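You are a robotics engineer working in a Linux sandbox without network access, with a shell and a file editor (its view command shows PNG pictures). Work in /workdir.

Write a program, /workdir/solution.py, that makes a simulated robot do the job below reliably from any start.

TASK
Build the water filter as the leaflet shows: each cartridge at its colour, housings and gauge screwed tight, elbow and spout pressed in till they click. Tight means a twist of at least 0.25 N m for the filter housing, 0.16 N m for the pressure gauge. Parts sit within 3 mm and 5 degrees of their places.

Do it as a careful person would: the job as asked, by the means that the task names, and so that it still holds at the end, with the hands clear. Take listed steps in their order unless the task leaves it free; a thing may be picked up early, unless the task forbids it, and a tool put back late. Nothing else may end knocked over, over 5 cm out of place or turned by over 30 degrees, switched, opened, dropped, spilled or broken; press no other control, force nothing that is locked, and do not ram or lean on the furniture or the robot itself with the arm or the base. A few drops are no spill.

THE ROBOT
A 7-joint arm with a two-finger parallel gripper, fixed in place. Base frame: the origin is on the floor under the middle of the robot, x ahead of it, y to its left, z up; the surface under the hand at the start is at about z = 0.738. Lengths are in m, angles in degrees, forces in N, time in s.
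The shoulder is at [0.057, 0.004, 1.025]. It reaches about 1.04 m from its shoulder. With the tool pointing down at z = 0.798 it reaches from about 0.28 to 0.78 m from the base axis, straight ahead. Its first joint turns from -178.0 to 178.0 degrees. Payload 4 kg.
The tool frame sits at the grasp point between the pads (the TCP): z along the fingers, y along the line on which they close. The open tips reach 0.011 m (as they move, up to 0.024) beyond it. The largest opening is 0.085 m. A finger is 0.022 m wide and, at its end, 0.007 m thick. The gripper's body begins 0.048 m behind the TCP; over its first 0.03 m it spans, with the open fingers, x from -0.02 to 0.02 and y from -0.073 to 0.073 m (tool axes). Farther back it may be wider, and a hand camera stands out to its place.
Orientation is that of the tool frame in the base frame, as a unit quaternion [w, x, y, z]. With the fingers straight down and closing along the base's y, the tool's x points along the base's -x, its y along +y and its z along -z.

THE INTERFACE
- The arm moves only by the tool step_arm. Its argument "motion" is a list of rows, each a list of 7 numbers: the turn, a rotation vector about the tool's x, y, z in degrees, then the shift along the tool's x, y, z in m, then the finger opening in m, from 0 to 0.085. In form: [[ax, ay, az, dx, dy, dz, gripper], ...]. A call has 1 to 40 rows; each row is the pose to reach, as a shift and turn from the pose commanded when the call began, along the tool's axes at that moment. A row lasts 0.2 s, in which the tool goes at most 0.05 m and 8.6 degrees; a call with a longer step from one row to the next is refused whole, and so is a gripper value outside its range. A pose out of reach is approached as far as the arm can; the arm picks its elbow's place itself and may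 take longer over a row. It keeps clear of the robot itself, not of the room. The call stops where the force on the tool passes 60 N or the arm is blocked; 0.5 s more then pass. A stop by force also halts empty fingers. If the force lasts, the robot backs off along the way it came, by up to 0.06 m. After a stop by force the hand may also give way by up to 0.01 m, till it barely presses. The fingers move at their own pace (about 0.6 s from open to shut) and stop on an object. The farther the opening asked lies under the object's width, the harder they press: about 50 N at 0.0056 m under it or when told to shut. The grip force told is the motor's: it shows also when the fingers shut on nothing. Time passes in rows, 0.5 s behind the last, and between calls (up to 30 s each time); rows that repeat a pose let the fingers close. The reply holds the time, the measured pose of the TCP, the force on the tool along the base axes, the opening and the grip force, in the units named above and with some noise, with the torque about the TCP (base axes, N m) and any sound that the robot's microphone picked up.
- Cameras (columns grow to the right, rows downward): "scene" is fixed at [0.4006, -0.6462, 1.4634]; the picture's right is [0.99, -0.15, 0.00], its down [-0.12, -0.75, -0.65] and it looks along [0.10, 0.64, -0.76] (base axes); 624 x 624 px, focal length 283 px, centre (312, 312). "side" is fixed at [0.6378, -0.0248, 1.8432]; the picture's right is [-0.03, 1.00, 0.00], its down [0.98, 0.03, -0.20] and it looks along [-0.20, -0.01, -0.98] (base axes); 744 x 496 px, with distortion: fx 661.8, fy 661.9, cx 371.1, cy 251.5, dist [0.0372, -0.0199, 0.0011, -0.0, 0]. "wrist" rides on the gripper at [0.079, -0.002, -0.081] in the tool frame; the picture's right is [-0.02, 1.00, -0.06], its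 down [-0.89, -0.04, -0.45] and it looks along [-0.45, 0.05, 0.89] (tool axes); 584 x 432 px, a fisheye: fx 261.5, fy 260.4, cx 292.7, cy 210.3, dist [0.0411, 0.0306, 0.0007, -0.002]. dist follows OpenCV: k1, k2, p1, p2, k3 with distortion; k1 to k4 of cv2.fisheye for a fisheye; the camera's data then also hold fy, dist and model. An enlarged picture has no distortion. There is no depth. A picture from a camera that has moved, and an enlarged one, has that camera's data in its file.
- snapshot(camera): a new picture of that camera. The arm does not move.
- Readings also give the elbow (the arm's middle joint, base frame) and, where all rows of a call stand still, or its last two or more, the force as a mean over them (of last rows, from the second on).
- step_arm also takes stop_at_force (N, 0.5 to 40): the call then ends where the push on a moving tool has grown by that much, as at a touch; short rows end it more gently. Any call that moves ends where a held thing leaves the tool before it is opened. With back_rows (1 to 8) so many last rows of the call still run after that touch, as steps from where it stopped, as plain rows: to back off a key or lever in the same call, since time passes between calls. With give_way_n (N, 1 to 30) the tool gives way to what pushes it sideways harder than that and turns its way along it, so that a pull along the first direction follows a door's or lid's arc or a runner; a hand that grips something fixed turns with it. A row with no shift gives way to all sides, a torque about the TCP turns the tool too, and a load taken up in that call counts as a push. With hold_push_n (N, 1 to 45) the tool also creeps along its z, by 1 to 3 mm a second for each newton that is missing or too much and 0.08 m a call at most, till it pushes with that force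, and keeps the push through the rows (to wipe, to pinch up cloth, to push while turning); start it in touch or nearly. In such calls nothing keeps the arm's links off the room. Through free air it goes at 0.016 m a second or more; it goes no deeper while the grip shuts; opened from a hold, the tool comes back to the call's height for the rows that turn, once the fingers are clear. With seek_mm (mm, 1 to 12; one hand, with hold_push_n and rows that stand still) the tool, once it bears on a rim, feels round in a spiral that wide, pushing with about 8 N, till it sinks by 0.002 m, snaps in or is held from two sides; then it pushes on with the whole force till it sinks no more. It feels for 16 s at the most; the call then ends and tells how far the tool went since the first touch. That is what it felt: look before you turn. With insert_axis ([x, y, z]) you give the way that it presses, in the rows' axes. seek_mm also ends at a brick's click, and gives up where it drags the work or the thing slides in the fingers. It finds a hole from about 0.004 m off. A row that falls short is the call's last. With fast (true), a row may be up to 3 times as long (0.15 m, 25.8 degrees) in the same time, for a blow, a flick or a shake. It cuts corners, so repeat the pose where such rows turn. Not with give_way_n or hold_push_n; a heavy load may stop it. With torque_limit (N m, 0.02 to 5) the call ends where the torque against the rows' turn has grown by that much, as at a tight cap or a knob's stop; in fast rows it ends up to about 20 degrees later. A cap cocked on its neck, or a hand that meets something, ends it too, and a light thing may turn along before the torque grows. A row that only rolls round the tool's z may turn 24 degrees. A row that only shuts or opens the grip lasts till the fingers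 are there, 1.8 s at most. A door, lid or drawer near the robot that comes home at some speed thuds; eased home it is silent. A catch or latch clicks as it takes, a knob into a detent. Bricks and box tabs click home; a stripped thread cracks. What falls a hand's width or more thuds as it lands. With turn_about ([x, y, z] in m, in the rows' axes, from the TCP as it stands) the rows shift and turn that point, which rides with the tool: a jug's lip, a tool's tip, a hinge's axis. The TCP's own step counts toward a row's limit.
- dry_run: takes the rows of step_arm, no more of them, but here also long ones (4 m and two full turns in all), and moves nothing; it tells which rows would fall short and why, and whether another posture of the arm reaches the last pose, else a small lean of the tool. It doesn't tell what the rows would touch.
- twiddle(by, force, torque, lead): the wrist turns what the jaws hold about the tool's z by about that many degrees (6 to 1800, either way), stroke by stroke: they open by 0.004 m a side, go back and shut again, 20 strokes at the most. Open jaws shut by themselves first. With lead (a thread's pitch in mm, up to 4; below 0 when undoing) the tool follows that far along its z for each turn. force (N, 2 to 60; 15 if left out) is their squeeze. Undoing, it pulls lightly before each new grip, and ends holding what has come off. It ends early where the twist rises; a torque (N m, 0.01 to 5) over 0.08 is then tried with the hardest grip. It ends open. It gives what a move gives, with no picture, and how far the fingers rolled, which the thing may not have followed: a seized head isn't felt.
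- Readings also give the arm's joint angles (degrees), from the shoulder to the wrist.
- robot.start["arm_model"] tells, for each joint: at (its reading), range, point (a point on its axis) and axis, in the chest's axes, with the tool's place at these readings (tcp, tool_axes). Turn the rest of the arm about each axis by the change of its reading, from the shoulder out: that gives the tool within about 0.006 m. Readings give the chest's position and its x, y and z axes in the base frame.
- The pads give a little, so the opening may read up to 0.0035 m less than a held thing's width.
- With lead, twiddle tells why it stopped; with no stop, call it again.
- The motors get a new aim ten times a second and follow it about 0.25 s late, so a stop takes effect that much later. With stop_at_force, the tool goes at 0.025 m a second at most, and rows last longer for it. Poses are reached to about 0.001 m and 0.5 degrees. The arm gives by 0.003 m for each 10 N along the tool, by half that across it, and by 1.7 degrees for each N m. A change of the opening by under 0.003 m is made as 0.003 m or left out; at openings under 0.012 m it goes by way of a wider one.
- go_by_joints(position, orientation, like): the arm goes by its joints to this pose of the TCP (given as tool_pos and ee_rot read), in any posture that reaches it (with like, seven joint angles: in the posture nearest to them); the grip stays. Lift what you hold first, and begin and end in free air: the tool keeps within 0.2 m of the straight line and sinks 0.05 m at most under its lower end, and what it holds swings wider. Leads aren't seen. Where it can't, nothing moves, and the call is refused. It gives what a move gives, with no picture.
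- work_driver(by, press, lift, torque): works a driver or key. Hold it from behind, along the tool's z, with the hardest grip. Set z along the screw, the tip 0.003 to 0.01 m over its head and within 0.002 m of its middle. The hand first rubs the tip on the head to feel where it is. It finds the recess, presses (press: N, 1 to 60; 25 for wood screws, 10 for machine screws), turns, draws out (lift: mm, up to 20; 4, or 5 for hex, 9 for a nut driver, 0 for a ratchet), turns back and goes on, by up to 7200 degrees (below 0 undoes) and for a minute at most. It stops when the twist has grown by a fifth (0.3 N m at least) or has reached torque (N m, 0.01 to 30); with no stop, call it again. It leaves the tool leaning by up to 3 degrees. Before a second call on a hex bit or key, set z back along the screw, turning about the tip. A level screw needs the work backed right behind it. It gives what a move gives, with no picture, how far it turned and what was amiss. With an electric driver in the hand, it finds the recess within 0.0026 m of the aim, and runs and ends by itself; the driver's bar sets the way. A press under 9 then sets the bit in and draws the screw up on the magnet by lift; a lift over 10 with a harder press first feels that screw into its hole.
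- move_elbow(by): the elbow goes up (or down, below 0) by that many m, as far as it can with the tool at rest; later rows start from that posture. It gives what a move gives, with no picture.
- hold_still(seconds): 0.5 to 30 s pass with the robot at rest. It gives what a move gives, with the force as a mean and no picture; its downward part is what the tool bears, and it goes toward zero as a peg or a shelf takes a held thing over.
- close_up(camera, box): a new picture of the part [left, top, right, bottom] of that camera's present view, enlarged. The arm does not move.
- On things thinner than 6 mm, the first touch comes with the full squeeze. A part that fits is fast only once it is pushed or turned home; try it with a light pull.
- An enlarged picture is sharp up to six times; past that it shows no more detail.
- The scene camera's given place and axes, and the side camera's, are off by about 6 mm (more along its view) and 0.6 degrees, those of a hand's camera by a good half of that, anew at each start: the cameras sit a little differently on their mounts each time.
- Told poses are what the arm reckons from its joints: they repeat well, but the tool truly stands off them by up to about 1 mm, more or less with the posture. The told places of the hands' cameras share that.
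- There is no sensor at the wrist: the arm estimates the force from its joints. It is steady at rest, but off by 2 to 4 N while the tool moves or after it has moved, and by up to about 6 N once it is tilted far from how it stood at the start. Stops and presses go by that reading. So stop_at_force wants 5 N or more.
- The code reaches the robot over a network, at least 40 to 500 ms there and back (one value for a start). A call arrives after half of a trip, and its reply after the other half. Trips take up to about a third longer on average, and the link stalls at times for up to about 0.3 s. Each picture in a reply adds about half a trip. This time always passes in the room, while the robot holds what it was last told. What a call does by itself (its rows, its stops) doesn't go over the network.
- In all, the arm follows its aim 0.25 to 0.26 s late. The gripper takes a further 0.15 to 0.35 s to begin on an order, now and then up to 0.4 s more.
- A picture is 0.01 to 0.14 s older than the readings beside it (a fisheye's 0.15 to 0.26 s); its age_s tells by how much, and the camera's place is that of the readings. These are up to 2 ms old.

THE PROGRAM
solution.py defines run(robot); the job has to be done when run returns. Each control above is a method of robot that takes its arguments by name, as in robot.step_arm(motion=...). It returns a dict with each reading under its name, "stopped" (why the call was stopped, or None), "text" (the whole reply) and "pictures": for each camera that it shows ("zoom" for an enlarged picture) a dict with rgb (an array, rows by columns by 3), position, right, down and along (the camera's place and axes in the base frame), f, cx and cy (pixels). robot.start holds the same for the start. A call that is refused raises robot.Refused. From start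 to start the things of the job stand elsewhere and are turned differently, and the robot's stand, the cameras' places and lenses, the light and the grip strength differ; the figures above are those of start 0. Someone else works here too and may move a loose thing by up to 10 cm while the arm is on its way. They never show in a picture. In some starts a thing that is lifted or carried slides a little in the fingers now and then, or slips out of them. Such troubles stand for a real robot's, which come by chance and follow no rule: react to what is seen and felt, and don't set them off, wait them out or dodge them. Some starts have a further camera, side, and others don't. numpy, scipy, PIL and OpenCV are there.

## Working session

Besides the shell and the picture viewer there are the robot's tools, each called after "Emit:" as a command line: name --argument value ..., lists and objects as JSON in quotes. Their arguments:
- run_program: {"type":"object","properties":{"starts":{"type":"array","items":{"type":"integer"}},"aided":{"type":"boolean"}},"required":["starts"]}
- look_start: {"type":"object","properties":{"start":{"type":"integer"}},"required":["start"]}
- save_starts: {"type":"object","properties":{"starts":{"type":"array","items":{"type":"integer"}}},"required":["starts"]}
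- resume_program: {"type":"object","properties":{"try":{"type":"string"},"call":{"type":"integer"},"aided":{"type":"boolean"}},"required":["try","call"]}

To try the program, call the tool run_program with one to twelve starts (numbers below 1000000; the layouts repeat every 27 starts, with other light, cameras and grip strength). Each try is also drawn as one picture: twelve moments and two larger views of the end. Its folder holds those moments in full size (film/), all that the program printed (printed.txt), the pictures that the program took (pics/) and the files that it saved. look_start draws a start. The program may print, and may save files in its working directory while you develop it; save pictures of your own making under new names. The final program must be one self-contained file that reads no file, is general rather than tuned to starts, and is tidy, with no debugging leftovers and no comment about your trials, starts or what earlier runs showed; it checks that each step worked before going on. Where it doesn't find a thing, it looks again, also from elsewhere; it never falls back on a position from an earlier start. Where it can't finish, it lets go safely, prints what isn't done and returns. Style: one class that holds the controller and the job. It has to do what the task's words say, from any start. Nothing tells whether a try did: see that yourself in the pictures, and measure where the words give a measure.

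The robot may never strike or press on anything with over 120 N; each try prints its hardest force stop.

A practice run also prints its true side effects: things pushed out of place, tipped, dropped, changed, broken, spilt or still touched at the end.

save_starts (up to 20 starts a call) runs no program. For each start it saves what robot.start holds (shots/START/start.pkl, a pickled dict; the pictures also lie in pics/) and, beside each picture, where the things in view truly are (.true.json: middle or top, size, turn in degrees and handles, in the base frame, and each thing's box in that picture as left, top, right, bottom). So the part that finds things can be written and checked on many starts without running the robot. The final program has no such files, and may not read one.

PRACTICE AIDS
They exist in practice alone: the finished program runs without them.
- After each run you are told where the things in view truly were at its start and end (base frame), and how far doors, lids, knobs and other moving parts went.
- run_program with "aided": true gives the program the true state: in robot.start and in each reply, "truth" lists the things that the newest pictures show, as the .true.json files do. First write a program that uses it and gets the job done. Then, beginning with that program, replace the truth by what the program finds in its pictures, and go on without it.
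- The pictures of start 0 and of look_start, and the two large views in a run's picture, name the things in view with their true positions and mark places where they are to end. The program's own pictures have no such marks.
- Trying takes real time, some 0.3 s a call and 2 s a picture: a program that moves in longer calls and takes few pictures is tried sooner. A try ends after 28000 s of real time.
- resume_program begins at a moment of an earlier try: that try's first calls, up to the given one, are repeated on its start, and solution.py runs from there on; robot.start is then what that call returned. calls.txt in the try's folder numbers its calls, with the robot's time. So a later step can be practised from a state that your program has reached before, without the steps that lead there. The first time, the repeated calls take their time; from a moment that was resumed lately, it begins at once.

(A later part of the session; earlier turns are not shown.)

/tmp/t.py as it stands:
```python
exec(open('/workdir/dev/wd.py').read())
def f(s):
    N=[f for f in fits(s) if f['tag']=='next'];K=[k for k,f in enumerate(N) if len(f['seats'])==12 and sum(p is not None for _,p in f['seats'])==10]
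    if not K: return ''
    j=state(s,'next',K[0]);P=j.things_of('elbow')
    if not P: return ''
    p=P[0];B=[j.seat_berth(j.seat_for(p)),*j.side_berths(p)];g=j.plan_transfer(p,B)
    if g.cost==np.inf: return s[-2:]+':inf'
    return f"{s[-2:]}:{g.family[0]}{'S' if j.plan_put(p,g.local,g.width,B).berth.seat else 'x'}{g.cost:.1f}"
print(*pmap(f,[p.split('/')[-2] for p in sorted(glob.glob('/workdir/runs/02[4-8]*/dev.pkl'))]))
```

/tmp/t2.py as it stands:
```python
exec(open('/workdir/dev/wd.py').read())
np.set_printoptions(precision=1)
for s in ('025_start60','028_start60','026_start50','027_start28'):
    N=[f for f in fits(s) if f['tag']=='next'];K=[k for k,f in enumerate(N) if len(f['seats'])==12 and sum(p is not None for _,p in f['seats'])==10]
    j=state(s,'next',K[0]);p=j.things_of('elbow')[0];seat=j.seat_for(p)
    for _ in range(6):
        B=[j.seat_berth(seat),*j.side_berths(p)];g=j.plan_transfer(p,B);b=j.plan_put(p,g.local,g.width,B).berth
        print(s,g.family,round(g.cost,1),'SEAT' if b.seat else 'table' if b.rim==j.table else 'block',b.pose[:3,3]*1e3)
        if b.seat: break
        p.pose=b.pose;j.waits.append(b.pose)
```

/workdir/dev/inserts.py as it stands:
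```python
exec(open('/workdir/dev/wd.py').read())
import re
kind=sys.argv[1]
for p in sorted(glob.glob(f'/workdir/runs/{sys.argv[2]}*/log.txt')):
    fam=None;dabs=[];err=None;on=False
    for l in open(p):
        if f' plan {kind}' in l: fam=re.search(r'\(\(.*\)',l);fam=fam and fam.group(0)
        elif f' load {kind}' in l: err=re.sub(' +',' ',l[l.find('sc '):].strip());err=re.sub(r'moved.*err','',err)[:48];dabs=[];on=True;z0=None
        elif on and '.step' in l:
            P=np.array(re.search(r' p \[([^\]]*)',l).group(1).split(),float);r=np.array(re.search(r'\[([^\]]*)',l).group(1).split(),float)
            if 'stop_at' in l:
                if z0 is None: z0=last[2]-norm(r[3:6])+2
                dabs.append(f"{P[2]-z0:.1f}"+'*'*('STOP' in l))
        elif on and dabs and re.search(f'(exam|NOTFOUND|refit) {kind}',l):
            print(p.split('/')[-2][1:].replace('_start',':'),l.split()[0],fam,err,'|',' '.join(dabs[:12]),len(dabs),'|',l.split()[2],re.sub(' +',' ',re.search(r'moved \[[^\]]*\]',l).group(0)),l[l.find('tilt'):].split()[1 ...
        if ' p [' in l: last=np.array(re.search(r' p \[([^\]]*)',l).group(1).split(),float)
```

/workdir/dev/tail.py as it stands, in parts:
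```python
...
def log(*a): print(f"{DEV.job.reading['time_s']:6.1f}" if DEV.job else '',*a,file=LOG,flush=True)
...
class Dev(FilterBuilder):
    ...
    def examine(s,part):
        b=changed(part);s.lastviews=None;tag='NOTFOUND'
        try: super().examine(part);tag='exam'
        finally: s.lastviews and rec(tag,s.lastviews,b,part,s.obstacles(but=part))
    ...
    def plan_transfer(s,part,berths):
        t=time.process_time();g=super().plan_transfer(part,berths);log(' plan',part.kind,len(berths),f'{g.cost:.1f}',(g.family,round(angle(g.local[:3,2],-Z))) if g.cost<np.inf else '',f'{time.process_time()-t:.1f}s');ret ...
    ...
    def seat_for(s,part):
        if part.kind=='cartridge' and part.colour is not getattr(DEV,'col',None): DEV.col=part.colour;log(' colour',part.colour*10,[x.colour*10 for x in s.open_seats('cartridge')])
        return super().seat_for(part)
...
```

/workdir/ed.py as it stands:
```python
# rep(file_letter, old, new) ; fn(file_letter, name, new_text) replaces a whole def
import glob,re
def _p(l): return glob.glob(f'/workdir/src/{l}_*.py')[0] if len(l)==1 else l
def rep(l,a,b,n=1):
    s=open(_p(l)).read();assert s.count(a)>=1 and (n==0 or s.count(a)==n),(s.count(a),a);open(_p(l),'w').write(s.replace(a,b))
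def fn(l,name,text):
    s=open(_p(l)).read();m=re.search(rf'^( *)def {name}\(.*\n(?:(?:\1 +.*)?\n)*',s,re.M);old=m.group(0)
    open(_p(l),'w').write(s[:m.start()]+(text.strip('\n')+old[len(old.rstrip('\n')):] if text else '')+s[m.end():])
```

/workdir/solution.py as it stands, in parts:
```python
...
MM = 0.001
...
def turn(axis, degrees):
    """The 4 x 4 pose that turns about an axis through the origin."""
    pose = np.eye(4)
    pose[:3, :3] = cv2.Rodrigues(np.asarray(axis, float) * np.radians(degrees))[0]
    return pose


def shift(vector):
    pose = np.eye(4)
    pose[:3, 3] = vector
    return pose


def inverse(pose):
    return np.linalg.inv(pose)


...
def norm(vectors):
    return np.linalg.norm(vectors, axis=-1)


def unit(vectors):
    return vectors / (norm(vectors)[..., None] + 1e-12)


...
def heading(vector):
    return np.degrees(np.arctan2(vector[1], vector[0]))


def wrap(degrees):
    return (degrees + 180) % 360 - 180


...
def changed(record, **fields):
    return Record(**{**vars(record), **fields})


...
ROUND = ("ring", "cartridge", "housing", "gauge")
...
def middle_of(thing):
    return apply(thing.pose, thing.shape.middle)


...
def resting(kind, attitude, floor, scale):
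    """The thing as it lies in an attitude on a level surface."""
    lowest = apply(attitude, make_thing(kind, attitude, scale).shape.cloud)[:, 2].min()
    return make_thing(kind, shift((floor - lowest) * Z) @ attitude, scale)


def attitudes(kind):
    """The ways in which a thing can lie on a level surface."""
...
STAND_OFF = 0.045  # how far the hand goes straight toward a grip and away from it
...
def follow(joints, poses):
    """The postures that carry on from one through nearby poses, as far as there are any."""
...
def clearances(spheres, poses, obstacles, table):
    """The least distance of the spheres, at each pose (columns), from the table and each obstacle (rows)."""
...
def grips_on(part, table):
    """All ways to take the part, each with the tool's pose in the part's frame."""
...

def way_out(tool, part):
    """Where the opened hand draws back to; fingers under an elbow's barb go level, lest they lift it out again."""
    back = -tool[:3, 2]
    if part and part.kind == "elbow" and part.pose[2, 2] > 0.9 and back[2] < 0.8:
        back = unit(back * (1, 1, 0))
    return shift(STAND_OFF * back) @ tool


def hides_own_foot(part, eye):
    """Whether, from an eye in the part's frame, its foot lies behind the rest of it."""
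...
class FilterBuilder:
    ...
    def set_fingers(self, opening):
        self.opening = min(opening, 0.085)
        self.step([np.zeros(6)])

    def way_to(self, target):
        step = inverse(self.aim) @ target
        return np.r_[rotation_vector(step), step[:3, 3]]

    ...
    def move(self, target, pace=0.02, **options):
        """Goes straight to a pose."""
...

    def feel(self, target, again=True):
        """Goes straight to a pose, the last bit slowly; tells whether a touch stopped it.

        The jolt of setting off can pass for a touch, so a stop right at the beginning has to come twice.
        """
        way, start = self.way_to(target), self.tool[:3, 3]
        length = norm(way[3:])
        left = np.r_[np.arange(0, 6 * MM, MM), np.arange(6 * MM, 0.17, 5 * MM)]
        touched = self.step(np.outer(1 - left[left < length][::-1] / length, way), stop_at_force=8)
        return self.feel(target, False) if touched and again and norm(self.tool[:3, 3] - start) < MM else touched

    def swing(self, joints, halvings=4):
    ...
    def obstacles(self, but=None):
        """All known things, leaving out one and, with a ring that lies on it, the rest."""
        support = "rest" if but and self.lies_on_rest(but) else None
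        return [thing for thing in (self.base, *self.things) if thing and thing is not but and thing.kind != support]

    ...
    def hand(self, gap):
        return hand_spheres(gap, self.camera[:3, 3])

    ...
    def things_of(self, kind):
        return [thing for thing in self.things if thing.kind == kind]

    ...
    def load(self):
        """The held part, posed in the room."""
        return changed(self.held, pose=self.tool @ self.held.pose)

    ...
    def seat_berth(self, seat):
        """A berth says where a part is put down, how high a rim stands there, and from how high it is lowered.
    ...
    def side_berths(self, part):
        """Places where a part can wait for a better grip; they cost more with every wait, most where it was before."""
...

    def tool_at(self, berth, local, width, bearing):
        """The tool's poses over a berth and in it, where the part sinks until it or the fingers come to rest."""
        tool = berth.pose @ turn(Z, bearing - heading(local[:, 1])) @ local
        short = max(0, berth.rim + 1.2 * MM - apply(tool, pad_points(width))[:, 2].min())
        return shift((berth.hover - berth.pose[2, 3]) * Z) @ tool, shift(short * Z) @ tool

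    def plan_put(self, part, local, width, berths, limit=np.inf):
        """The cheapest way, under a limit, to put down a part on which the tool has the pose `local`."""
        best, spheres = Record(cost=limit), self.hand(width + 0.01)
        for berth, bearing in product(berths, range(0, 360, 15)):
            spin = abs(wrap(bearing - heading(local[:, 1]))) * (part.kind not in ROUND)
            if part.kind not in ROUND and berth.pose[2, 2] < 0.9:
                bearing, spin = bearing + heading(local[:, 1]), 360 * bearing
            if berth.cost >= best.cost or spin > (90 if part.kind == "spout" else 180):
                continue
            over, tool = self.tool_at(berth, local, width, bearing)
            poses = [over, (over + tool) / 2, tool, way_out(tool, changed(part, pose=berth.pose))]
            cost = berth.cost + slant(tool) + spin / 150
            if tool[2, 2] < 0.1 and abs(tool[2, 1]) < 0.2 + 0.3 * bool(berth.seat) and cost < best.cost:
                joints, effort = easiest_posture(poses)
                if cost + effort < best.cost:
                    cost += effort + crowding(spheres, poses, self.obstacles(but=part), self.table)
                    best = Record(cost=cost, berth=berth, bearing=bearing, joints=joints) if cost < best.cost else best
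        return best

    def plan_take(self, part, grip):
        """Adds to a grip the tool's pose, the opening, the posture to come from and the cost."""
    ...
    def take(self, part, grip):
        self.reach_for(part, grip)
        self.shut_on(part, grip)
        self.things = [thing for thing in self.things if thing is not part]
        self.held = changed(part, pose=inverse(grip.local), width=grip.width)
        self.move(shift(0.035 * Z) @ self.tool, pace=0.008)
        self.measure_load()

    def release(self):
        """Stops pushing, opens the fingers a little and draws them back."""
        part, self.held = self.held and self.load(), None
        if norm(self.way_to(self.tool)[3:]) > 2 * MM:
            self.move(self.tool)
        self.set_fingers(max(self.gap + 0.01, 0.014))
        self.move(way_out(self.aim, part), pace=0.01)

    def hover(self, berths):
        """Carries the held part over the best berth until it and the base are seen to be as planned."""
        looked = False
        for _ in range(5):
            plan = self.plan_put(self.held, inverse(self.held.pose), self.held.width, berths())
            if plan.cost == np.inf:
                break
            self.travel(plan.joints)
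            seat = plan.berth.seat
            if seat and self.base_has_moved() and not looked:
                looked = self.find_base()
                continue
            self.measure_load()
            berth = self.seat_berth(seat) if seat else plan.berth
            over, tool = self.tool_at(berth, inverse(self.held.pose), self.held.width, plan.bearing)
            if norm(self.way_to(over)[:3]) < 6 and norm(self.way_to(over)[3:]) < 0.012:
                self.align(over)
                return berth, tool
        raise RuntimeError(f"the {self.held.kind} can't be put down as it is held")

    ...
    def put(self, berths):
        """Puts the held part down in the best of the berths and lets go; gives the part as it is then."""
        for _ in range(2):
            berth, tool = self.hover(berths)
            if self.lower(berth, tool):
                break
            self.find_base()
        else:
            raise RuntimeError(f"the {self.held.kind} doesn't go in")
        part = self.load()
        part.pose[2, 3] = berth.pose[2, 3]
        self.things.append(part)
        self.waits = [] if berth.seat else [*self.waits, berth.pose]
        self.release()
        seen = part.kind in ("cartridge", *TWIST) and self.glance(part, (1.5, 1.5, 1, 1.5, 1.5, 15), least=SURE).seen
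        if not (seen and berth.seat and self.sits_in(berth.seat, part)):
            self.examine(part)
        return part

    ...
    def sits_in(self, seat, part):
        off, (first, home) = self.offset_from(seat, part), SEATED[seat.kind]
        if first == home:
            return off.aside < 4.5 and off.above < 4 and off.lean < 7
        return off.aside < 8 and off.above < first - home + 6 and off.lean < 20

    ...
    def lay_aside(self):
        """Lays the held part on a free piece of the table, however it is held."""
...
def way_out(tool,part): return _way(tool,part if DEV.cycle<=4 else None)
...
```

```bash
cd /workdir && ./py dev/inserts.py elbow '02[4-9]' | sed -E 's/sc [0-9.]+ +//; s/yaw [^|]*//; s/moved //' | cut -c1-150; sed -n 131,164p runs/035_start60/log.txt | grep stop_at | sed -E 's/.*\} p/p/' | cut -c1-100
```

```text
24:27 1655.2 ((8, 0), 90) [-0.1 -0.1 1.7] tilt 0.2/0 | 5.2* 1.0* 2 | exam [-3.5 12.0 0.2] 0.1/0
24:34 1471.7 ((5, 180), 45) [0.5 0.0 0.6] tilt 0.2/1 | -1.1 1 | exam [-8.0 -0.3 -0.6] 0.5/0
24:42 1535.5 ((5, 180), 45) [-0.3 -0.5 -0.3] tilt 0.4/0 | -2.0 1 | exam [ 7.1 -5.3 -0.3] 0.1/0
24:43 1774.9 ((5, 0), 45) [ 0.4 -0.6 0.6] tilt 0.1/0 | -0.7 1 | exam [ 5.9 -1.9 0.6] 0.2/0
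24:44 2177.1 ((31, 180), 90) [-1.8 -0.1 -0.0] tilt 88.5/91 | 1.8* 1 | exam [ 1.9 -0.1 0.3] 89.6/90
24:44 2339.9 ((6, 180), 60) [-0.3 0.7 -0.3] tilt 0.9/3 | 1.7* 1 | exam [ 8.2 -0.1 0.6] 0.2/0
24:47 1592.0 ((7, 0), 75) [ 0.7 -0.5 0.4] tilt 0.1/1 | 0.4 1 | exam [-4.3 1.8 0.9] 0.2/0
25:55 2035.7 ((5, 180), 45) [-0.3 -0.6 0.0] tilt 0.9/2 | -1.2 1 | exam [-1.0 4.5 -4.2] 0.3/0
25:59 1766.2 ((13, 180), 120) [-0.1 0.5 0.4] tilt 91.0/92 | 1.2 1 | exam [-0.2 -0.7 0.8] 90.3/90
25:59 1902.1 ((6, 180), 60) [-2.2 -0.8 0.4] tilt 1.8/2 | 6.8* 6.9* 7.1* 6.6* 5.0* 6.1* 7.0* 6.9* 7.0* 6.7* 6.9* 5.2* 14 | exam [ 5.9 2.2 -3.3] 0.5/0
25:62 2005.3 ((8, 0), 90) [-0.6 0.0 -0.3] tilt 0.5/1 | -1.0 1 | exam [-4.1 11.2 -4.4] 0.1/0
25:64 2090.9 ((5, 180), 45) [ 0.5 -0.2 -0.4] tilt 0.1/0 | 1.7 1 | exam [-1.4 7.9 -3.4] 0.2/0
25:65 1661.1 ((7, 0), 75) [ -2.8 1.7 -14.4] tilt 119.5/90 | 15.6* 1 | exam [-0.7 0.1 0.6] 89.9/90
25:65 1709.8 ((8, 0), 90) [-0.1 -0.2 -0.4] tilt 89.6/91 | 0.1 1 | exam [ 0.3 -0.0 0.5] 89.8/90
25:65 1774.3 ((5, 180), 45) [ 0.3 -0.8 0.2] tilt 0.4/0 | 1.3 1 | exam [ 5.2 -6.5 -2.5] 0.2/0
25:68 1534.7 ((5, 180), 45) [-0.1 0.0 1.3] tilt 1.4/1 | -2.2 1 | exam [-5.0 4.2 -3.6] 0.3/0
26:31 1951.3 ((6, 0), 60) [-0.6 0.3 -0.8] tilt 5.4/4 | 6.3* 6.2* 8.5* 6.8* 8.5* -1.4 6 | exam [ 4.0 -2.6 -3.1] 0.3/0
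26:36 1321.6 ((5, 0), 45) [ 0.2 -0.6 -0.1] tilt 1.9/3 | -1.2* 1 | exam [ 1.1 -2.7 -3.4] 0.5/0
26:39 1196.7 ((6, 180), 60) [0.1 0.0 0.0] tilt 0.2/0 | -0.6 1 | exam [ 3.4 -6.2 -4.4] 0.4/0
26:45 1907.2 ((5, 180), 45) [ 0.1 -0.1 -0.1] tilt 0.9/0 | -2.2 1 | exam [-8.1 3.8 -3.5] 0.2/0
26:46 1107.5 ((6, 0), 60) [-0.2 0.3 1.1] tilt 1.0/1 | 0.1 1 | exam [ 4.1 -4.0 -3.7] 0.8/0
26:48 1286.4 ((6, 180), 60) [-2.6 0.9 0.1] tilt 0.8/1 | 2.5* 1 | NOTFOUND [0.0 0.0 0.0] 0.6/90
26:48 1579.0 ((6, 180), 60) [-2.4 1.3 -0.3] tilt 0.3/0 | 3.6* 1 | exam [5.2 6.4 1.3] 1.9/16
26:49 1622.9 ((6, 180), 60) [-0.4 -0.7 -0.2] tilt 3.6/5 | -1.3 1 | exam [ 1.6 -0.5 -2.6] 0.2/0
26:50 1539.8 ((8, 0), 90) [ 0.3 -0.3 -0.2] tilt 0.3/0 | 0.4 1 | exam [-5.0 12.9 -3.1] 0.2/0
27:28 1256.8 ((25, 0), 90) [-0.4 -1.0 -0.8] tilt 90.1/90 | -0.5 1 | exam [0.0 0.2 0.1] 89.4/90
27:28 1316.3 ((5, 180), 45) [-0.6 0.0 -0.2] tilt 0.3/2 | -2.0 1 | exam [-0.7 7.5 -3.9] 0.4/0
27:29 1382.8 ((5, 180), 45) [-0.9 0.5 0.1] tilt 0.5/0 | -2.4 1 | exam [-5.3 5.3 -3.6] 0.4/0
27:35 1361.1 ((6, 180), 60) [-0.3 -0.9 -0.6] tilt 0.2/1 | -0.5 1 | exam [ 1.3 0.4 -4.1] 0.4/0
27:37 1393.1 ((7, 0), 75) [ 0.5 -0.4 0.8] tilt 0.3/1 | -0.0 1 | exam [-2.1 -2.2 -3.7] 0.3/0
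27:48 1323.8 ((6, 180), 60) [-1.7 1.8 -0.1] tilt 0.8/1 | 3.2* 3.3* 3.4* 2.2* 3.5* 3.3* 3.3* 3.3* 3.3* 3.4* 3.4* 0.9* 12 | exam [ 0.6 -2.1 -4.7] 1.2/0
27:51 1338.5 ((5, 180), 45) [-0.3 -0.3 0.3] tilt 0.3/2 | -1.4 1 | exam [ 5.4 -2.3 -3.7] 0.3/0
27:52 1348.8 ((6, 180), 60) [-3.2 1.0 1.3] tilt 3.3/4 | 6.2* 6.8* 7.5* 5.2* 5.0* 5.5* 7.4* 7.2* 7.3* 7.0* 7.3* 7.3* 13 | exam [ 4.8 -2.0 -4.8] 1.1/0
27:53 1170.3 ((6, 0), 60) [-0.7 0.3 1.1] tilt 0.7/1 | 2.7* 4.2* 5.4* -0.3 4 | exam [ 3.7 7.8 -3.8] 0.4/0
28:54 1737.4 ((6, 0), 60) [ 0.3 -0.3 1.4] tilt 0.4/1 | -0.4 1 | exam [-2.8 7.4 -4.5] 0.5/0
28:60 1714.2 ((8, 180), 90) [-0.2 -0.1 0.9] tilt 90.3/88 | 0.4 1 | exam [-0.6 0.2 0.3] 89.7/90
28:60 1761.0 ((8, 180), 90) [-0.5 -0.2 -0.2] tilt 90.3/89 | -0.2 1 | exam [-0.6 0.3 0.1] 89.5/90
28:60 1806.5 ((8, 180), 90) [-1.3 0.4 -0.0] tilt 90.7/89 | 0.9 1 | exam [-0.0 0.1 0.4] 89.9/90
28:60 1852.3 ((8, 180), 90) [-0.4 0.0 0.3] tilt 90.3/89 | -0.6 1 | exam [-0.4 0.1 0.3] 90.3/90
28:60 1899.3 ((8, 180), 90) [-0.5 -0.2 0.6] tilt 90.2/88 | 1.0* 1 | exam [-0.8 0.2 0.4] 90.2/90
28:60 1946.8 ((8, 180), 90) [-0.1 0.2 0.4] tilt 90.3/89 | 1.0* 1 | exam [-0.9 -0.9 0.4] 90.0/90
28:60 1996.0 ((8, 180), 90) [-0.2 0.2 -0.2] tilt 90.0/89 | -0.2 1 | exam [-0.3 0.1 0.4] 89.7/90
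28:60 2172.2 ((7, 180), 75) [-0.6 0.2 -0.1] tilt 90.4/89 | 1.2 1 | exam [ 0.4 -0.0 0.9] 90.1/90
28:60 2269.3 ((5, 180), 45) [-0.6 0.0 -0.4] tilt 0.3/2 | 2.1 4.0* 2.7* 3.2* -2.8 5 | exam [ 4.3 -5.8 -4.1] 0.2/0
28:63 2133.5 ((6, 180), 60) [-1.4 -3.4 1.3] tilt 0.3/1 | -0.5 1 | exam [ 3.6 -0.6 -3.5] 0.8/0
28:66 2179.7 ((8, 0), 90) [-0.5 -0.4 0.2] tilt 0.6/0 | 0.5 1 | exam [-11.6 6.2 -2.7] 0.4/0
28:67 2102.2 ((25, 0), 90) [ 0.2 -0.2 -0.1] tilt 89.9/90 | 0.8 1 | exam [-0.3 -0.1 0.1] 90.0/90
28:67 2165.1 ((5, 180), 45) [0.2 1.3 0.6] tilt 0.5/0 | 1.2* 1 | exam [-6.2 4.7 -3.6] 0.3/0
p [722.4  34.1 843.7] F [2.0 0.8 2.4] Tz 0.02 g 18.5  STOP stopped in row 4: the force on the tool c
p [726.3  34.7 841.3] F [ 2.3  1.8 -1.0] Tz -0.05 g 18.5  STOP stopped in row 4: the force on the to
p [725.1  38.0 845.0] F [ 3.4  6.9 13.3] Tz -0.38 g 18.5  STOP stopped in row 5: the force on the to
p [725.0  37.8 840.6] F [0.9 0.3 0.7] Tz -0.03 g 18.5  STOP stopped in row 2: the force on the tool 
p [723.7  38.1 841.9] F [-1.1  0.5  0.9] Tz -0.13 g 18.5  STOP stopped in row 4: the force on the to
p [722.2  38.7 837.1] F [ 1.6 -0.1 -0.9] Tz 0.04 g 18.5  STOP stopped in row 4: the force on the too
p [720.8  38.1 834.9] F [ 1.0 -0.9  0.6] Tz 0.19 g 18.5  STOP stopped in row 4: the force on the too
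p [719.2  36.7 835.3] F [ 1.3  0.6 -1.2] Tz 0.06 g 18.5  STOP stopped in row 4: the force on the too
p [719.4  36.3 832.7] F [1.4 1.6 0.9] Tz -0.05 g 18.5  STOP stopped in row 5: the force on the tool 
p [719.1  33.2 831.0] F [-0.6 -0.5 -1.4] Tz 0.09 g 18.5  STOP stopped in row 4: the force on the too
p [720.2  32.8 829.3] F [-0.5  2.2  2.2] Tz -0.41 g 18.5  STOP stopped in row 4: the force on the to
p [722.9  33.0 826.8] F [0.5 1.5 0.9] Tz -0.12 g 18.5  STOP stopped in row 4: the force on the tool 
p [723.1  32.9 826.7] F [ 0.2 -0.3 -0.1] Tz 0.01 g 18.5  STOP stopped in row 4: the force on the too
p [724.8  33.3 823.6] F [0.0 1.6 1.8] Tz -0.23 g 18.5  STOP stopped in row 4: the force on the tool 
p [723.0  35.6 812.7] F [ 3.9 -1.0  0.4] Tz 0.05 g 18.5   
```

```bash
cd /workdir
cat > /tmp/e.py <<'EOF'
from ed import *
rep('c','''def way_out(tool, part):
    """Where the opened hand draws back to; fingers under an elbow's barb go level, lest they lift it out again."""
    back = -tool[:3, 2]
    if part and part.kind == "elbow" and part.pose[2, 2] > 0.9 and back[2] < 0.8:
        back = unit(back * (1, 1, 0))
    return shift(STAND_OFF * back) @ tool


''','')
rep('d','''    def tool_at(self, berth, local, width, bearing):
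        """The tool's poses over a berth and in it, where the part sinks until it or the fingers come to rest."""
        tool = berth.pose @ turn(Z, bearing - heading(local[:, 1])) @ local
''','''    def tool_at(self, berth, part, local, width, bearing):
        """The tool's poses over a berth and in it, where the part sinks until it or the fingers come to rest.

        The bearing is that of the part in the berth or, if the part is round, that of the fingers.
        """
        tool = berth.pose @ turn(Z, bearing - heading(local[:, 1]) * (part.kind in ROUND)) @ local
''')
rep('d','''            spin = abs(wrap(bearing - heading(local[:, 1]))) * (part.kind not in ROUND)
            if part.kind not in ROUND and berth.pose[2, 2] < 0.9:
                bearing, spin = bearing + heading(local[:, 1]), 360 * bearing
            if berth.cost >= best.cost or spin > (90 if part.kind == "spout" else 180):
                continue
            over, tool = self.tool_at(berth, local, width, bearing)
            poses = [over, (over + tool) / 2, tool, way_out(tool, changed(part, pose=berth.pose))]
''','''            spin, upright = abs(wrap(bearing)) * (part.kind not in ROUND), berth.pose[2, 2] > 0.9
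            if berth.cost >= best.cost or spin > upright * (90 if part.kind == "spout" else 180):
                continue
            over, tool = self.tool_at(berth, part, local, width, bearing)
            poses = [over, (over + tool) / 2, tool, tool @ shift(-STAND_OFF * Z)]
''')
rep('d','self.tool_at(berth, inverse(self.held.pose), self.held.width, plan.bearing)','self.tool_at(berth, self.held, inverse(self.held.pose), self.held.width, plan.bearing)')
rep('d','''    def release(self):
        """Stops pushing, opens the fingers a little and draws them back."""
        part, self.held = self.held and self.load(), None
        if norm(self.way_to(self.tool)[3:]) > 2 * MM:
            self.move(self.tool)
        self.set_fingers(max(self.gap + 0.01, 0.014))
        self.move(way_out(self.aim, part), pace=0.01)
''','''    def release(self, part=None):
        """Stops pushing, opens the fingers a little and draws them back."""
        self.held = None
        if norm(self.way_to(self.tool)[3:]) > 2 * MM:
            self.move(self.tool)
        self.set_fingers(max(self.gap + 0.01, 0.014))
        if part and part.kind == "elbow":
            self.let_down(part)
        self.move(self.aim @ shift(-STAND_OFF * Z), pace=0.01)

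    def let_down(self, elbow):
        """Lowers the opened hand as far as there is room, since the elbow may hang on a finger by its barb."""
        for depth in (13, 10, 7, 4):
            poses = [shift(-depth * MM * Z) @ self.aim @ shift(-back * Z) for back in np.linspace(0, STAND_OFF, 4)]
            room = clearances(self.hand(self.gap), poses, self.obstacles(but=elbow), self.table).min()
            if room > 0.3 * MM and len(follow(self.joints, poses)) == len(poses):
                self.feel(poses[0])
                return
''')
rep('d','''        self.waits = [] if berth.seat else [*self.waits, berth.pose]
        self.release()
''','''        self.waits = [] if berth.seat else [*self.waits, berth.pose]
        self.release(part)
''')
rep('d','''    def feel(self, target, again=True):''','''    def feel(self, target, firmly=False):''')
rep('d','''so a stop right at the beginning has to come twice.''','''so after a stop right at the beginning it goes on more firmly.''')
rep('d','''way), stop_at_force=8)
        return self.feel(target, False) if touched and again and norm(self.tool[:3, 3] - start) < MM else touched
''','''way), stop_at_force=11 if firmly else 8)
        early = norm(self.tool[:3, 3] - start) < (5 * MM if length > 0.025 else MM)
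        return self.feel(target, True) if touched and early and not firmly else touched
''')
EOF
PYTHONPATH=. python /tmp/e.py
cat > dev/e22.py <<'EOF'
# the elbow is put in, taken out from above and toppled on the table, again and again
DEV.cycle=0;_next=Dev.mount_next;_ld=Dev.let_down
def let_down(s,e):
    z=s.tool[2,3];_ld(s,e);log('LETDOWN',round((z-s.tool[2,3])*1e3,1))
Dev.let_down=let_down
def mount_next(s,kind):
    if kind!='elbow': return _next(s,kind)
    part=s.things_of('elbow')[0];s.examine(part);seat=s.seat_for(part)
    while True:
        if s.sits_in(seat,part):
            if DEV.cycle>=5: break
            G=[s.plan_take(part,g) for g in grips_on(part,s.table) if g.family[0]==2];g=min(G,key=lambda g:g.cost)
            if g.cost==np.inf: break
            s.take(part,g)
            if s.reading['force'][2]<-6: break
            s.lay_aside();p=resting('elbow',attitudes('elbow')[0],s.table,part.scale)
            part.pose=shift((s.tool[:3,3]-middle_of(p))*(1,1,0))@p.pose;s.things.append(part);s.examine(part);continue
        DEV.cycle+=1;B=lambda:[s.seat_berth(seat),*s.side_berths(part)];log('CYCLE',DEV.cycle)
        s.failed_grips=[(f,r) for r in (0,180) for f in [(),(5,),(5,6),(6,),(5,5,6,6)][(DEV.cycle-1)%5]]
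        g=s.plan_transfer(part,B());s.failed_grips=[]
        if g.cost==np.inf or DEV.cycle>8: break
        s.take(part,g);part=s.put(B)
    raise SystemError('stop')
Dev.mount_next=mount_next
EOF
grep -n "release\|tool_at\|feel" dev/tail.py; ./mk && python /tmp/lint.py; awk 'length>120' solution.py; ./py /tmp/t.py; ./py /tmp/t2.py; ./mk dev 'MAXSET=4;STOP="spout";SKIP=(0,1,2,3,4,5,6,7,8)'; cat dev/e22.py >> solution.py
```

```text
unused ['run', '__init__']
attrs []
27:8S4.6 34:5S3.6 42:5S3.8 43:6S3.6 44:31S8.2 47:7S4.9    59:5S3.4 60:5S5.8   65:5S3.6 68:7S6.0 31:6S4.1 36:6S4.1 39:6S4.1 45:5S3.7 46:6S4.0 48:6S3.5 49:5S4.6 50:17x10.0 28:25x10.4 29:6S3.7 35:6S3.7 37:7S4.0 48:6S3.6 51:5S3.0 52:6S4.3 53:6S5.2 54:8S4.7 60:5S6.4 63:6S4.1 66:6S4.1 
025_start60 (5, 180) 5.8 SEAT [734.6  46.8 784.9]
028_start60 (5, 180) 6.4 SEAT [734.3  46.2 782.6]
026_start50 (17, 180) 10.0 table [745.2 112.3 743.1]
026_start50 (8, 0) 6.2 SEAT [476.5 188.8 777.2]
027_start28 (25, 0) 10.4 table [584.8 507.9 748.9]
027_start28 (5, 180) 3.2 SEAT [439.4  -1.1 782.8]
```

Emit:
run_program --starts '[1015,60,50,54,43,47]' --aided true

```text
start 1015: the program ran to its end; ended at 704 s after 382 calls; force stops 0; side effects: none; picture: runs/036_start1015/film.png
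truly, at the start (base frame, m): filter base middle [0.597, 0.096, 0.76], turned -9.0 degrees; sealing ring middle [0.508, 0.355, 0.75], turned 50.0 degrees; white cartridge middle [0.459, 0.433, 0.78], turned -3.0 degrees; sealing ring middle [0.59, 0.319, 0.75], turned 61.0 degrees; black cartridge middle [0.702, 0.472, 0.78], turned 110.0 degrees; sealing ring middle [0.673, 0.283, 0.75], turned -97.0 degrees; orange cartridge middle [0.533, 0.428, 0.78], turned -102.0 degrees; filter housing middle [0.424, -0.078, 0.759], turned -55.0 degrees; filter housing middle [0.557, -0.067, 0.759], turned 66.0 degrees; filter housing middle [0.704, -0.249, 0.759], turned 43.0 degrees; pressure gauge middle [0.464, -0.336, 0.751], turned -144.0 degrees; inlet elbow middle [0.356, -0.281, 0.739], turned 6.0 degrees; swan-neck spout middle [0.563, -0.302, 0.816], turned -15.0 degrees; seal rest middle [0.59, 0.319, 0.74], turned -114.0 degrees
truly, at the end (base frame, m): filter base middle [0.597, 0.096, 0.76], turned -8.0 degrees; sealing ring middle [0.508, 0.355, 0.75], turned 50.0 degrees; white cartridge middle [0.459, 0.433, 0.78], turned -3.0 degrees; sealing ring middle [0.59, 0.319, 0.75], turned 61.0 degrees; black cartridge middle [0.702, 0.472, 0.78], turned 110.0 degrees; sealing ring middle [0.673, 0.283, 0.75], turned -97.0 degrees; orange cartridge middle [0.533, 0.428, 0.78], turned -102.0 degrees; filter housing middle [0.356, -0.127, 0.759], turned 140.0 degrees; filter housing middle [0.516, -0.051, 0.758], turned 165.0 degrees; filter housing middle [0.704, -0.249, 0.759], turned 43.0 degrees; pressure gauge middle [0.543, 0.06, 0.789], turned 145.0 degrees; inlet elbow middle [0.46, 0.063, 0.79], turned 42.0 degrees; swan-neck spout middle [0.562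, -0.303, 0.815], turned -15.0 degrees; fitting block middle [0.493, -0.249, 0.744], turned -107.0 degrees; seal rest middle [0.59, 0.319, 0.74], turned -114.0 degrees
The gauge is tight at 0.86 N m.
Setback: the elbow can't be put down as it is held
Setback: the elbow can't be put down as it is held
stop

start 60: the program ran to its end; ended at 787 s after 431 calls; force stops 0; side effects: none; picture: runs/036_start60/film.png
truly, at the start (base frame, m): filter base middle [0.635, 0.146, 0.773], turned 116.0 degrees; sealing ring middle [0.507, 0.395, 0.761], turned 68.0 degrees; white cartridge middle [0.542, 0.46, 0.794], turned 46.0 degrees; sealing ring middle [0.598, 0.39, 0.761], turned -93.0 degrees; black cartridge middle [0.621, -0.086, 0.794], turned 43.0 degrees; sealing ring middle [0.689, 0.379, 0.761], turned -69.0 degrees; orange cartridge middle [0.398, 0.422, 0.794], turned -164.0 degrees; filter housing middle [0.498, -0.08, 0.771], turned 155.0 degrees; filter housing middle [0.682, 0.478, 0.81], turned -58.0 degrees; filter housing middle [0.767, -0.069, 0.771], turned 65.0 degrees; pressure gauge middle [0.697, -0.284, 0.763], turned 13.0 degrees; inlet elbow middle [0.564, -0.239, 0.75], turned -76.0 degrees; swan-neck spout middle [0.706, -0.194, 0.833], turned 10.0 degrees; seal rest middle [0.601, 0.388, 0.751], turned -95.0 degrees
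truly, at the end (base frame, m): filter base middle [0.641, 0.147, 0.773], turned 119.0 degrees; sealing ring middle [0.507, 0.395, 0.761], turned 68.0 degrees; white cartridge middle [0.542, 0.46, 0.794], turned 46.0 degrees; sealing ring middle [0.598, 0.39, 0.761], turned -93.0 degrees; black cartridge middle [0.674, -0.056, 0.761], turned 112.0 degrees; sealing ring middle [0.689, 0.379, 0.761], turned -69.0 degrees; orange cartridge middle [0.398, 0.422, 0.794], turned -164.0 degrees; filter housing middle [0.499, -0.081, 0.771], turned 14.0 degrees; filter housing middle [0.682, 0.478, 0.81], turned -58.0 degrees; filter housing middle [0.814, -0.091, 0.771], turned -24.0 degrees; pressure gauge middle [0.707, 0.124, 0.804], turned 161.0 degrees; inlet elbow middle [0.71, -0.112, 0.76], turned 116.0 degrees; swan-neck spout middle [0.706, -0.197, 0.832], turned 9.0 degrees; fitting block middle [0.613, -0.177, 0.756], turned -81.0 degrees; leaflet middle [0.921, 0.241, 0.875], turned -80.0 degrees
The gauge is tight at 0.59 N m.
Setback: the elbow isn't where it was seen
stop

start 50: the program ran to its end; ended at 742 s after 420 calls; force stops 0; side effects: none; picture: runs/036_start50/film.png
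truly, at the start (base frame, m): filter base middle [0.528, 0.054, 0.766], turned -89.0 degrees; sealing ring middle [0.541, 0.269, 0.752], turned -49.0 degrees; white cartridge middle [0.471, 0.35, 0.787], turned 85.0 degrees; sealing ring middle [0.628, 0.277, 0.752], turned 92.0 degrees; black cartridge middle [0.782, 0.246, 0.787], turned 70.0 degrees; sealing ring middle [0.715, 0.286, 0.752], turned -88.0 degrees; orange cartridge middle [0.618, 0.391, 0.787], turned 174.0 degrees; filter housing middle [0.436, -0.211, 0.764], turned -170.0 degrees; filter housing middle [0.589, -0.205, 0.803], turned -62.0 degrees; filter housing middle [0.699, -0.136, 0.764], turned -153.0 degrees; pressure gauge middle [0.631, -0.313, 0.77], turned 85.0 degrees; inlet elbow middle [0.555, -0.382, 0.742], turned 92.0 degrees; swan-neck spout middle [0.722, -0.343, 0.826], turned 1.0 degrees; seal rest middle [0.627, 0.279, 0.742], turned -84.0 degrees
truly, at the end (base frame, m): filter base middle [0.528, 0.054, 0.766], turned -89.0 degrees; sealing ring middle [0.541, 0.269, 0.752], turned -49.0 degrees; white cartridge middle [0.443, 0.289, 0.754], turned 155.0 degrees; sealing ring middle [0.628, 0.277, 0.752], turned 92.0 degrees; black cartridge middle [0.82, 0.335, 0.754], turned -19.0 degrees; sealing ring middle [0.715, 0.286, 0.752], turned -88.0 degrees; orange cartridge middle [0.66, 0.437, 0.754], turned 137.0 degrees; filter housing middle [0.436, -0.211, 0.764], turned -170.0 degrees; filter housing middle [0.589, -0.205, 0.803], turned -62.0 degrees; filter housing middle [0.699, -0.136, 0.764], turned -153.0 degrees; pressure gauge middle [0.48, 0.106, 0.797], turned -62.0 degrees; inlet elbow middle [0.472, 0.177, 0.797], turned 59.0 degrees; swan-neck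 spout middle [0.722, -0.344, 0.826], turned 1.0 degrees; seal rest middle [0.627, 0.279, 0.742], turned -84.0 degrees
The gauge is tight at 0.85 N m.
Setback: the elbow isn't where it was seen
stop

start 54: the program ran to its end; ended at 756 s after 404 calls; force stops 0; side effects: none; picture: runs/036_start54/film.png
truly, at the start (base frame, m): filter base middle [0.476, 0.026, 0.767], turned -20.0 degrees; sealing ring middle [0.348, 0.266, 0.757], turned 108.0 degrees; white cartridge middle [0.389, -0.271, 0.787], turned -59.0 degrees; sealing ring middle [0.436, 0.247, 0.757], turned 91.0 degrees; black cartridge middle [0.66, 0.372, 0.787], turned -175.0 degrees; sealing ring middle [0.526, 0.233, 0.757], turned 61.0 degrees; orange cartridge middle [0.645, 0.305, 0.787], turned 153.0 degrees; filter housing middle [0.412, 0.338, 0.802], turned -134.0 degrees; filter housing middle [0.484, -0.216, 0.765], turned -129.0 degrees; filter housing middle [0.644, -0.232, 0.765], turned -108.0 degrees; pressure gauge middle [0.495, -0.392, 0.757], turned -14.0 degrees; inlet elbow middle [0.481, -0.473, 0.745], turned 135.0 degrees; swan-neck spout middle [0.591, -0.371, 0.823], turned -2.0 degrees; seal rest middle [0.436, 0.249, 0.746], turned -100.0 degrees
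truly, at the end (base frame, m): filter base middle [0.476, 0.027, 0.767], turned -20.0 degrees; sealing ring middle [0.348, 0.266, 0.757], turned 108.0 degrees; white cartridge middle [0.389, -0.271, 0.787], turned -59.0 degrees; sealing ring middle [0.436, 0.247, 0.757], turned 91.0 degrees; black cartridge middle [0.66, 0.372, 0.787], turned -175.0 degrees; sealing ring middle [0.526, 0.233, 0.757], turned 61.0 degrees; orange cartridge middle [0.645, 0.305, 0.787], turned 153.0 degrees; filter housing middle [0.412, 0.338, 0.802], turned -134.0 degrees; filter housing middle [0.485, -0.216, 0.765], turned -42.0 degrees; filter housing middle [0.644, -0.232, 0.765], turned -108.0 degrees; pressure gauge middle [0.414, 0.002, 0.796], turned -172.0 degrees; inlet elbow middle [0.332, 0.032, 0.797], turned -18.0 degrees; swan-neck spout middle [0.591, -0.374, 0.823], turned -2.0 degrees; seal rest middle [0.436, 0.249, 0.746], turned -100.0 degrees
The gauge is tight at 0.46 N m.
stop

start 43: the program ran to its end; ended at 1113 s after 577 calls; force stops 0; side effects: none; picture: runs/036_start43/film.png
truly, at the start (base frame, m): filter base middle [0.597, 0.096, 0.76], turned -9.0 degrees; sealing ring middle [0.508, 0.355, 0.75], turned 50.0 degrees; white cartridge middle [0.459, 0.433, 0.78], turned -3.0 degrees; sealing ring middle [0.59, 0.319, 0.75], turned 61.0 degrees; black cartridge middle [0.702, 0.472, 0.78], turned 110.0 degrees; sealing ring middle [0.673, 0.283, 0.75], turned -97.0 degrees; orange cartridge middle [0.533, 0.428, 0.78], turned -102.0 degrees; filter housing middle [0.424, -0.078, 0.759], turned -55.0 degrees; filter housing middle [0.557, -0.067, 0.759], turned 66.0 degrees; filter housing middle [0.704, -0.249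, 0.759], turned 43.0 degrees; pressure gauge middle [0.464, -0.336, 0.751], turned -144.0 degrees; inlet elbow middle [0.356, -0.281, 0.739], turned 6.0 degrees; swan-neck spout middle [0.563, -0.302, 0.816], turned -15.0 degrees; seal rest middle [0.59, 0.319, 0.74], turned -114.0 degrees
truly, at the end (base frame, m): filter base middle [0.597, 0.096, 0.76], turned -8.0 degrees; sealing ring middle [0.508, 0.355, 0.75], turned 50.0 degrees; white cartridge middle [0.459, 0.433, 0.78], turned -3.0 degrees; sealing ring middle [0.59, 0.319, 0.75], turned 61.0 degrees; black cartridge middle [0.702, 0.472, 0.78], turned 110.0 degrees; sealing ring middle [0.673, 0.283, 0.75], turned -97.0 degrees; orange cartridge middle [0.533, 0.428, 0.78], turned -102.0 degrees; filter housing middle [0.36, -0.125, 0.759], turned -148.0 degrees; filter housing middle [0.515, -0.045, 0.758], turned 173.0 degrees; filter housing middle [0.704, -0.249, 0.759], turned 43.0 degrees; pressure gauge middle [0.543, 0.06, 0.789], turned 151.0 degrees; inlet elbow middle [0.458, 0.075, 0.79], turned -20.0 degrees; swan-neck spout middle [0.562, -0.303, 0.815], turned -15.0 degrees; fitting block middle [0.493, -0.249, 0.744], turned -107.0 degrees; seal rest middle [0.59, 0.319, 0.74], turned -114.0 degrees
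The gauge is tight at 0.66 N m.
Setback: the elbow isn't where it was seen
Setback: the elbow isn't where it was seen
Setback: the elbow can't be put down as it is held
Setback: the elbow can't be put down as it is held
stop

start 47: the program ran to its end; ended at 993 s after 563 calls; force stops 0; side effects: none; picture: runs/036_start47/film.png
truly, at the start (base frame, m): filter base middle [0.531, 0.147, 0.773], turned -116.0 degrees; sealing ring middle [0.517, 0.427, 0.76], turned 71.0 degrees; white cartridge middle [0.626, 0.473, 0.793], turned -13.0 degrees; sealing ring middle [0.599, 0.399, 0.76], turned -129.0 degrees; black cartridge middle [0.399, 0.498, 0.793], turned -92.0 degrees; sealing ring middle [0.681, 0.37, 0.76], turned 71.0 degrees; orange cartridge middle [0.379, 0.41, 0.793], turned 5.0 degrees; filter housing middle [0.424, -0.079, 0.771], turned 70.0 degrees; filter housing middle [0.562, -0.09, 0.771], turned 61.0 degrees; filter housing middle [0.7, -0.041, 0.771], turned -175.0 degrees; pressure gauge middle [0.697, -0.334, 0.762], turned -75.0 degrees; inlet elbow middle [0.523, -0.316, 0.75], turned 153.0 degrees; swan-neck spout middle [0.738, -0.23, 0.831], turned 28.0 degrees; seal rest middle [0.599, 0.399, 0.75], turned -109.0 degrees
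truly, at the end (base frame, m): filter base middle [0.531, 0.147, 0.773], turned -116.0 degrees; sealing ring middle [0.517, 0.427, 0.76], turned 71.0 degrees; white cartridge middle [0.626, 0.473, 0.793], turned -13.0 degrees; sealing ring middle [0.599, 0.399, 0.76], turned -129.0 degrees; black cartridge middle [0.399, 0.498, 0.793], turned -92.0 degrees; sealing ring middle [0.681, 0.37, 0.76], turned 71.0 degrees; orange cartridge middle [0.378, 0.411, 0.793], turned 4.0 degrees; filter housing middle [0.424, -0.079, 0.771], turned 70.0 degrees; filter housing middle [0.565, -0.043, 0.771], turned 137.0 degrees; filter housing middle [0.722, 0.298, 0.77], turned 151.0 degrees; pressure gauge middle [0.512, 0.212, 0.803], turned -172.0 degrees; inlet elbow middle [0.553, 0.294, 0.803], turned -121.0 degrees; swan-neck spout middle [0.739, -0.231, 0.831], turned 28.0 degrees; seal rest middle [0.599, 0.399, 0.75], turned -109.0 degrees; leaflet middle [0.89, 0.096, 0.875], turned -87.0 degrees
The gauge is tight at 0.66 N m.
Setback: the elbow isn't where it was seen
Setback: a move was stopped: the arm was blocked (hand on something outside); the commanded pose is now the measured one
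Setback: the elbow can't be put down as it is held
stop
```

```bash
cd /workdir && grep -n SKIP dev/tail.py | cut -c1-200; ./py dev/inserts.py elbow 036 | sed -E 's/sc [0-9.]+ +//; s/yaw [^|]*//; s/moved //' | cut -c1-150 | grep -v "/90$\|/89$\|/91$"; for s in 1015 60 50 54 43 47; do echo "== $s"; grep  "LETDOWN\|SETBACK\|NOTFOUND\|CYCLE" runs/036_start$s/log.txt | sed -E 's/RuntimeError: //; s/ +/ /g; s/NOTFOUND.*/NF/' | cut -c1-110 | tr '\n' ';' ; echo; done
```

```text
91:    j.seats=[x for i,x in enumerate(j.seats) if i not in SKIP]
36:1015 331.2 ((5, 180), 45) [-0.4 -0.1 0.7] tilt 0.1/0 | -1.7 -14.3 2 | exam [ 0.6 -7.4 -3.8] 0.3/0
36:1015 425.4 ((6, 180), 60) [-1.2 -0.2 1.2] tilt 0.5/1 | 9.6* 10.2* 9.8* 7.9* 1.8* -4.5 6 | exam [-2.9 1.4 3.9] 13.3/13
36:1015 471.9 ((3, 180), 15) [ 0.0 -0.4 1.8] tilt 0.0/1 | -1.6 -13.8 2 | exam [-0.7 0.2 -3.3] 0.1/0
36:1015 704.0 ((7, 0), 75) [-1.0 0.1 -0.6] tilt 0.2/1 | -1.4 -11.2 2 | exam [ 1.0 -1.3 -3.7] 0.6/0
36:43 386.9 ((5, 0), 45) [-0.5 -1.0 -0.0] tilt 1.0/1 | 2.7* 4.4* 3.4* 3.2* -1.4 -13.9 6 | exam [ 0.6 -6.6 -3.1] 0.3/0
36:43 492.2 ((6, 180), 60) [-0.7 -0.2 -0.8] tilt 0.4/1 | 9.4* 10.4* 9.4* 3.6* 1.4* 5 | NOTFOUND [0.0 0.0 0.0] 0.1/168
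36:43 851.7 ((5, 0), 45) [-1.1 -1.0 1.6] tilt 2.5/5 | 5.7* 5.9* 5.6* 5.4* 4.0* 5.5* 5.4* 5.4* 5.5* 5.6* 5.4* 5.2* 14 | exam [ 2.0 -4.2 -2.8] 0.2/0
36:43 1112.8 ((7, 0), 75) [0.6 0.2 1.1] tilt 0.3/1 | 3.1* 5.1* 4.2* 4.8* 3.3* 0.4* -11.8 7 | exam [ 0.7 1.0 -3.4] 0.2/0
36:47 429.7 ((6, 0), 60) [-0.7 -0.0 0.9] tilt 0.6/0 | 3.4* 5.2* 5.7* 4.3* 5.3* 0.8 -11.7 7 | exam [-8.0 3.5 -4.5] 0.1/0
36:47 516.6 ((7, 0), 75) [ 0.3 -0.2 1.0] tilt 0.2/1 | -0.4 -13.0 2 | exam [ 0.7 0.6 -3.8] 0.3/0
36:47 606.7 ((7, 0), 75) [ 0.4 -0.2 0.6] tilt 0.4/0 | 0.3 -12.2 2 | exam [ 0.8 0.1 -3.3] 0.2/0
36:47 779.8 ((8, 0), 90) [0.4 0.1 0.8] tilt 0.3/1 | -0.4 -7.9 2 | exam [-0.3 0.6 -3.9] 0.1/0
36:47 992.7 ((7, 0), 75) [0.2 0.0 0.6] tilt 0.5/2 | -0.7 -13.1 2 | exam [ 1.1 0.8 -3.7] 0.1/0
36:50 370.0 ((6, 180), 60) [-0.7 0.5 -0.8] tilt 0.1/1 | 0.0 -12.4 2 | exam [ 3.9 -4.0 -3.6] 0.4/0
36:50 472.6 ((7, 0), 75) [-0.1 0.4 0.1] tilt 0.2/0 | 4.5* 5.3* 5.1* 0.7 -11.8 5 | exam [ 1.0 -0.5 -3.5] 0.1/0
36:50 560.4 ((5, 180), 45) [ 0.8 -0.0 -0.3] tilt 0.5/0 | -1.2 -14.2 2 | exam [ 3.2 -9.6 -4.3] 0.2/0
36:50 742.2 ((8, 0), 90) [-0.4 0.2 0.6] tilt 0.2/1 | 0.1 -9.2 2 | exam [-0.2 0.6 -3.9] 0.8/0
36:54 365.3 ((8, 0), 90) [-0.7 -0.2 0.5] tilt 0.4/1 | -0.4* -6.9 2 | exam [-2.6 9.7 -4.3] 0.5/0
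36:54 457.6 ((6, 180), 60) [0.0 0.3 0.3] tilt 0.3/0 | -0.1 -9.7 2 | exam [ 5.6 -5.4 -4.2] 0.6/0
36:54 560.3 ((7, 0), 75) [-0.2 -0.1 1.1] tilt 1.1/2 | -0.0 -3.4 2 | exam [ 0.9 6.7 -4.0] 0.1/0
36:54 652.4 ((5, 180), 45) [-0.5 -0.1 -0.2] tilt 0.6/1 | -1.8 -14.5 2 | exam [ 2.9 6.5 -2.9] 0.8/0
36:54 755.9 ((7, 0), 75) [-0.9 0.3 0.9] tilt 0.3/0 | -1.0 -4.5 2 | exam [ 0.8 5.6 -4.2] 0.4/0
36:60 362.1 ((6, 0), 60) [-0.3 0.3 0.4] tilt 0.2/0 | 2.3 2.5* 2.4* 1.6* -1.1 -13.9 6 | exam [ 5.2 4.5 -3.9] 0.6/0
36:60 642.5 ((7, 0), 75) [-0.7 0.3 0.0] tilt 1.6/2 | 12.0* 13.3* 14.5* 13.9* 12.5* 6.1* 7.0* 7.9* 9.0* 9.2* 4.4* 0.5 12 | NOTFOUND [0.0 0.0 0.0] 0.4/9
== 1015
 281.9 CYCLE 1; 321.1 LETDOWN 13.4; 367.0 CYCLE 2; 413.5 LETDOWN 6.6; 425.4 CYCLE 3; 462.5 LETDOWN 12.4; 508.1 CYCLE 4; 530.3 SETBACK the elbow can't be put down as it is held < f mount_next put hover; 532.3 SETBACK the elbow can't be put down as it is held < f put hover; 642.7 CYCLE 5; 683.8 LETDOWN 9.7;
== 60
 293.1 CYCLE 1; 348.2 LETDOWN 13.0; 400.4 CYCLE 2; 626.0 LETDOWN 4.0; 642.5 #29 NF; 642.5 SETBACK the elbow isn't where it was seen < f mount_next put examine examine; 740.0 CYCLE 3; 774.6 LETDOWN 1.2; 786.8 CYCLE 4;
== 50
 277.3 CYCLE 1; 311.1 LETDOWN 3.6; 322.4 CYCLE 2; 358.3 LETDOWN 12.3; 404.6 CYCLE 3; 453.2 LETDOWN 13.4; 508.3 CYCLE 4; 548.3 LETDOWN 13.3; 594.4 #46 NF; 594.4 SETBACK the elbow isn't where it was seen < f mount_next examine examine; 684.3 CYCLE 5; 722.2 LETDOWN 9.3;
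== 54
 291.9 CYCLE 1; 345.8 LETDOWN 6.7; 402.9 CYCLE 2; 446.3 LETDOWN 9.8; 495.6 CYCLE 3; 540.8 LETDOWN 3.5; 597.8 CYCLE 4; 641.7 LETDOWN 12.5; 689.5 CYCLE 5; 736.4 LETDOWN 3.7;
== 43
 316.5 CYCLE 1; 370.5 LETDOWN 12.7; 425.5 CYCLE 2; 478.9 LETDOWN 3.4; 492.2 #27 NF; 492.2 SETBACK the elbow isn't where it was seen < f mount_next put examine examine; 603.6 CYCLE 3; 652.6 LETDOWN 1.2; 664.5 #34 NF; 664.5 SETBACK the elbow isn't where it was seen < f mount_next put examine examine; 762.4 CYCLE 4; 835.3 LETDOWN 12.7; 890.4 CYCLE 5; 919.1 SETBACK the elbow can't be put down as it is held < f mount_next put hover; 921.6 SETBACK the elbow can't be put down as it is held < f put hover;1031.2 CYCLE 6;1089.6 LETDOWN 12.3;
== 47
 368.3 CYCLE 1; 417.1 LETDOWN 13.1; 463.8 CYCLE 2; 502.3 LETDOWN 12.6; 551.0 CYCLE 3; 591.6 LETDOWN 13.0; 639.7 #47 NF; 639.7 SETBACK the elbow isn't where it was seen < f mount_next examine examine; 728.5 CYCLE 4; 763.9 LETDOWN 7.5; 811.9 CYCLE 5; 842.0 SETBACK a move was stopped: the arm was blocked (hand on something outside); the commanded pose is now ; 843.0 SETBACK the elbow can't be put down as it is held < f put hover; 938.8 CYCLE 6; 977.3 LETDOWN 12.3;
```

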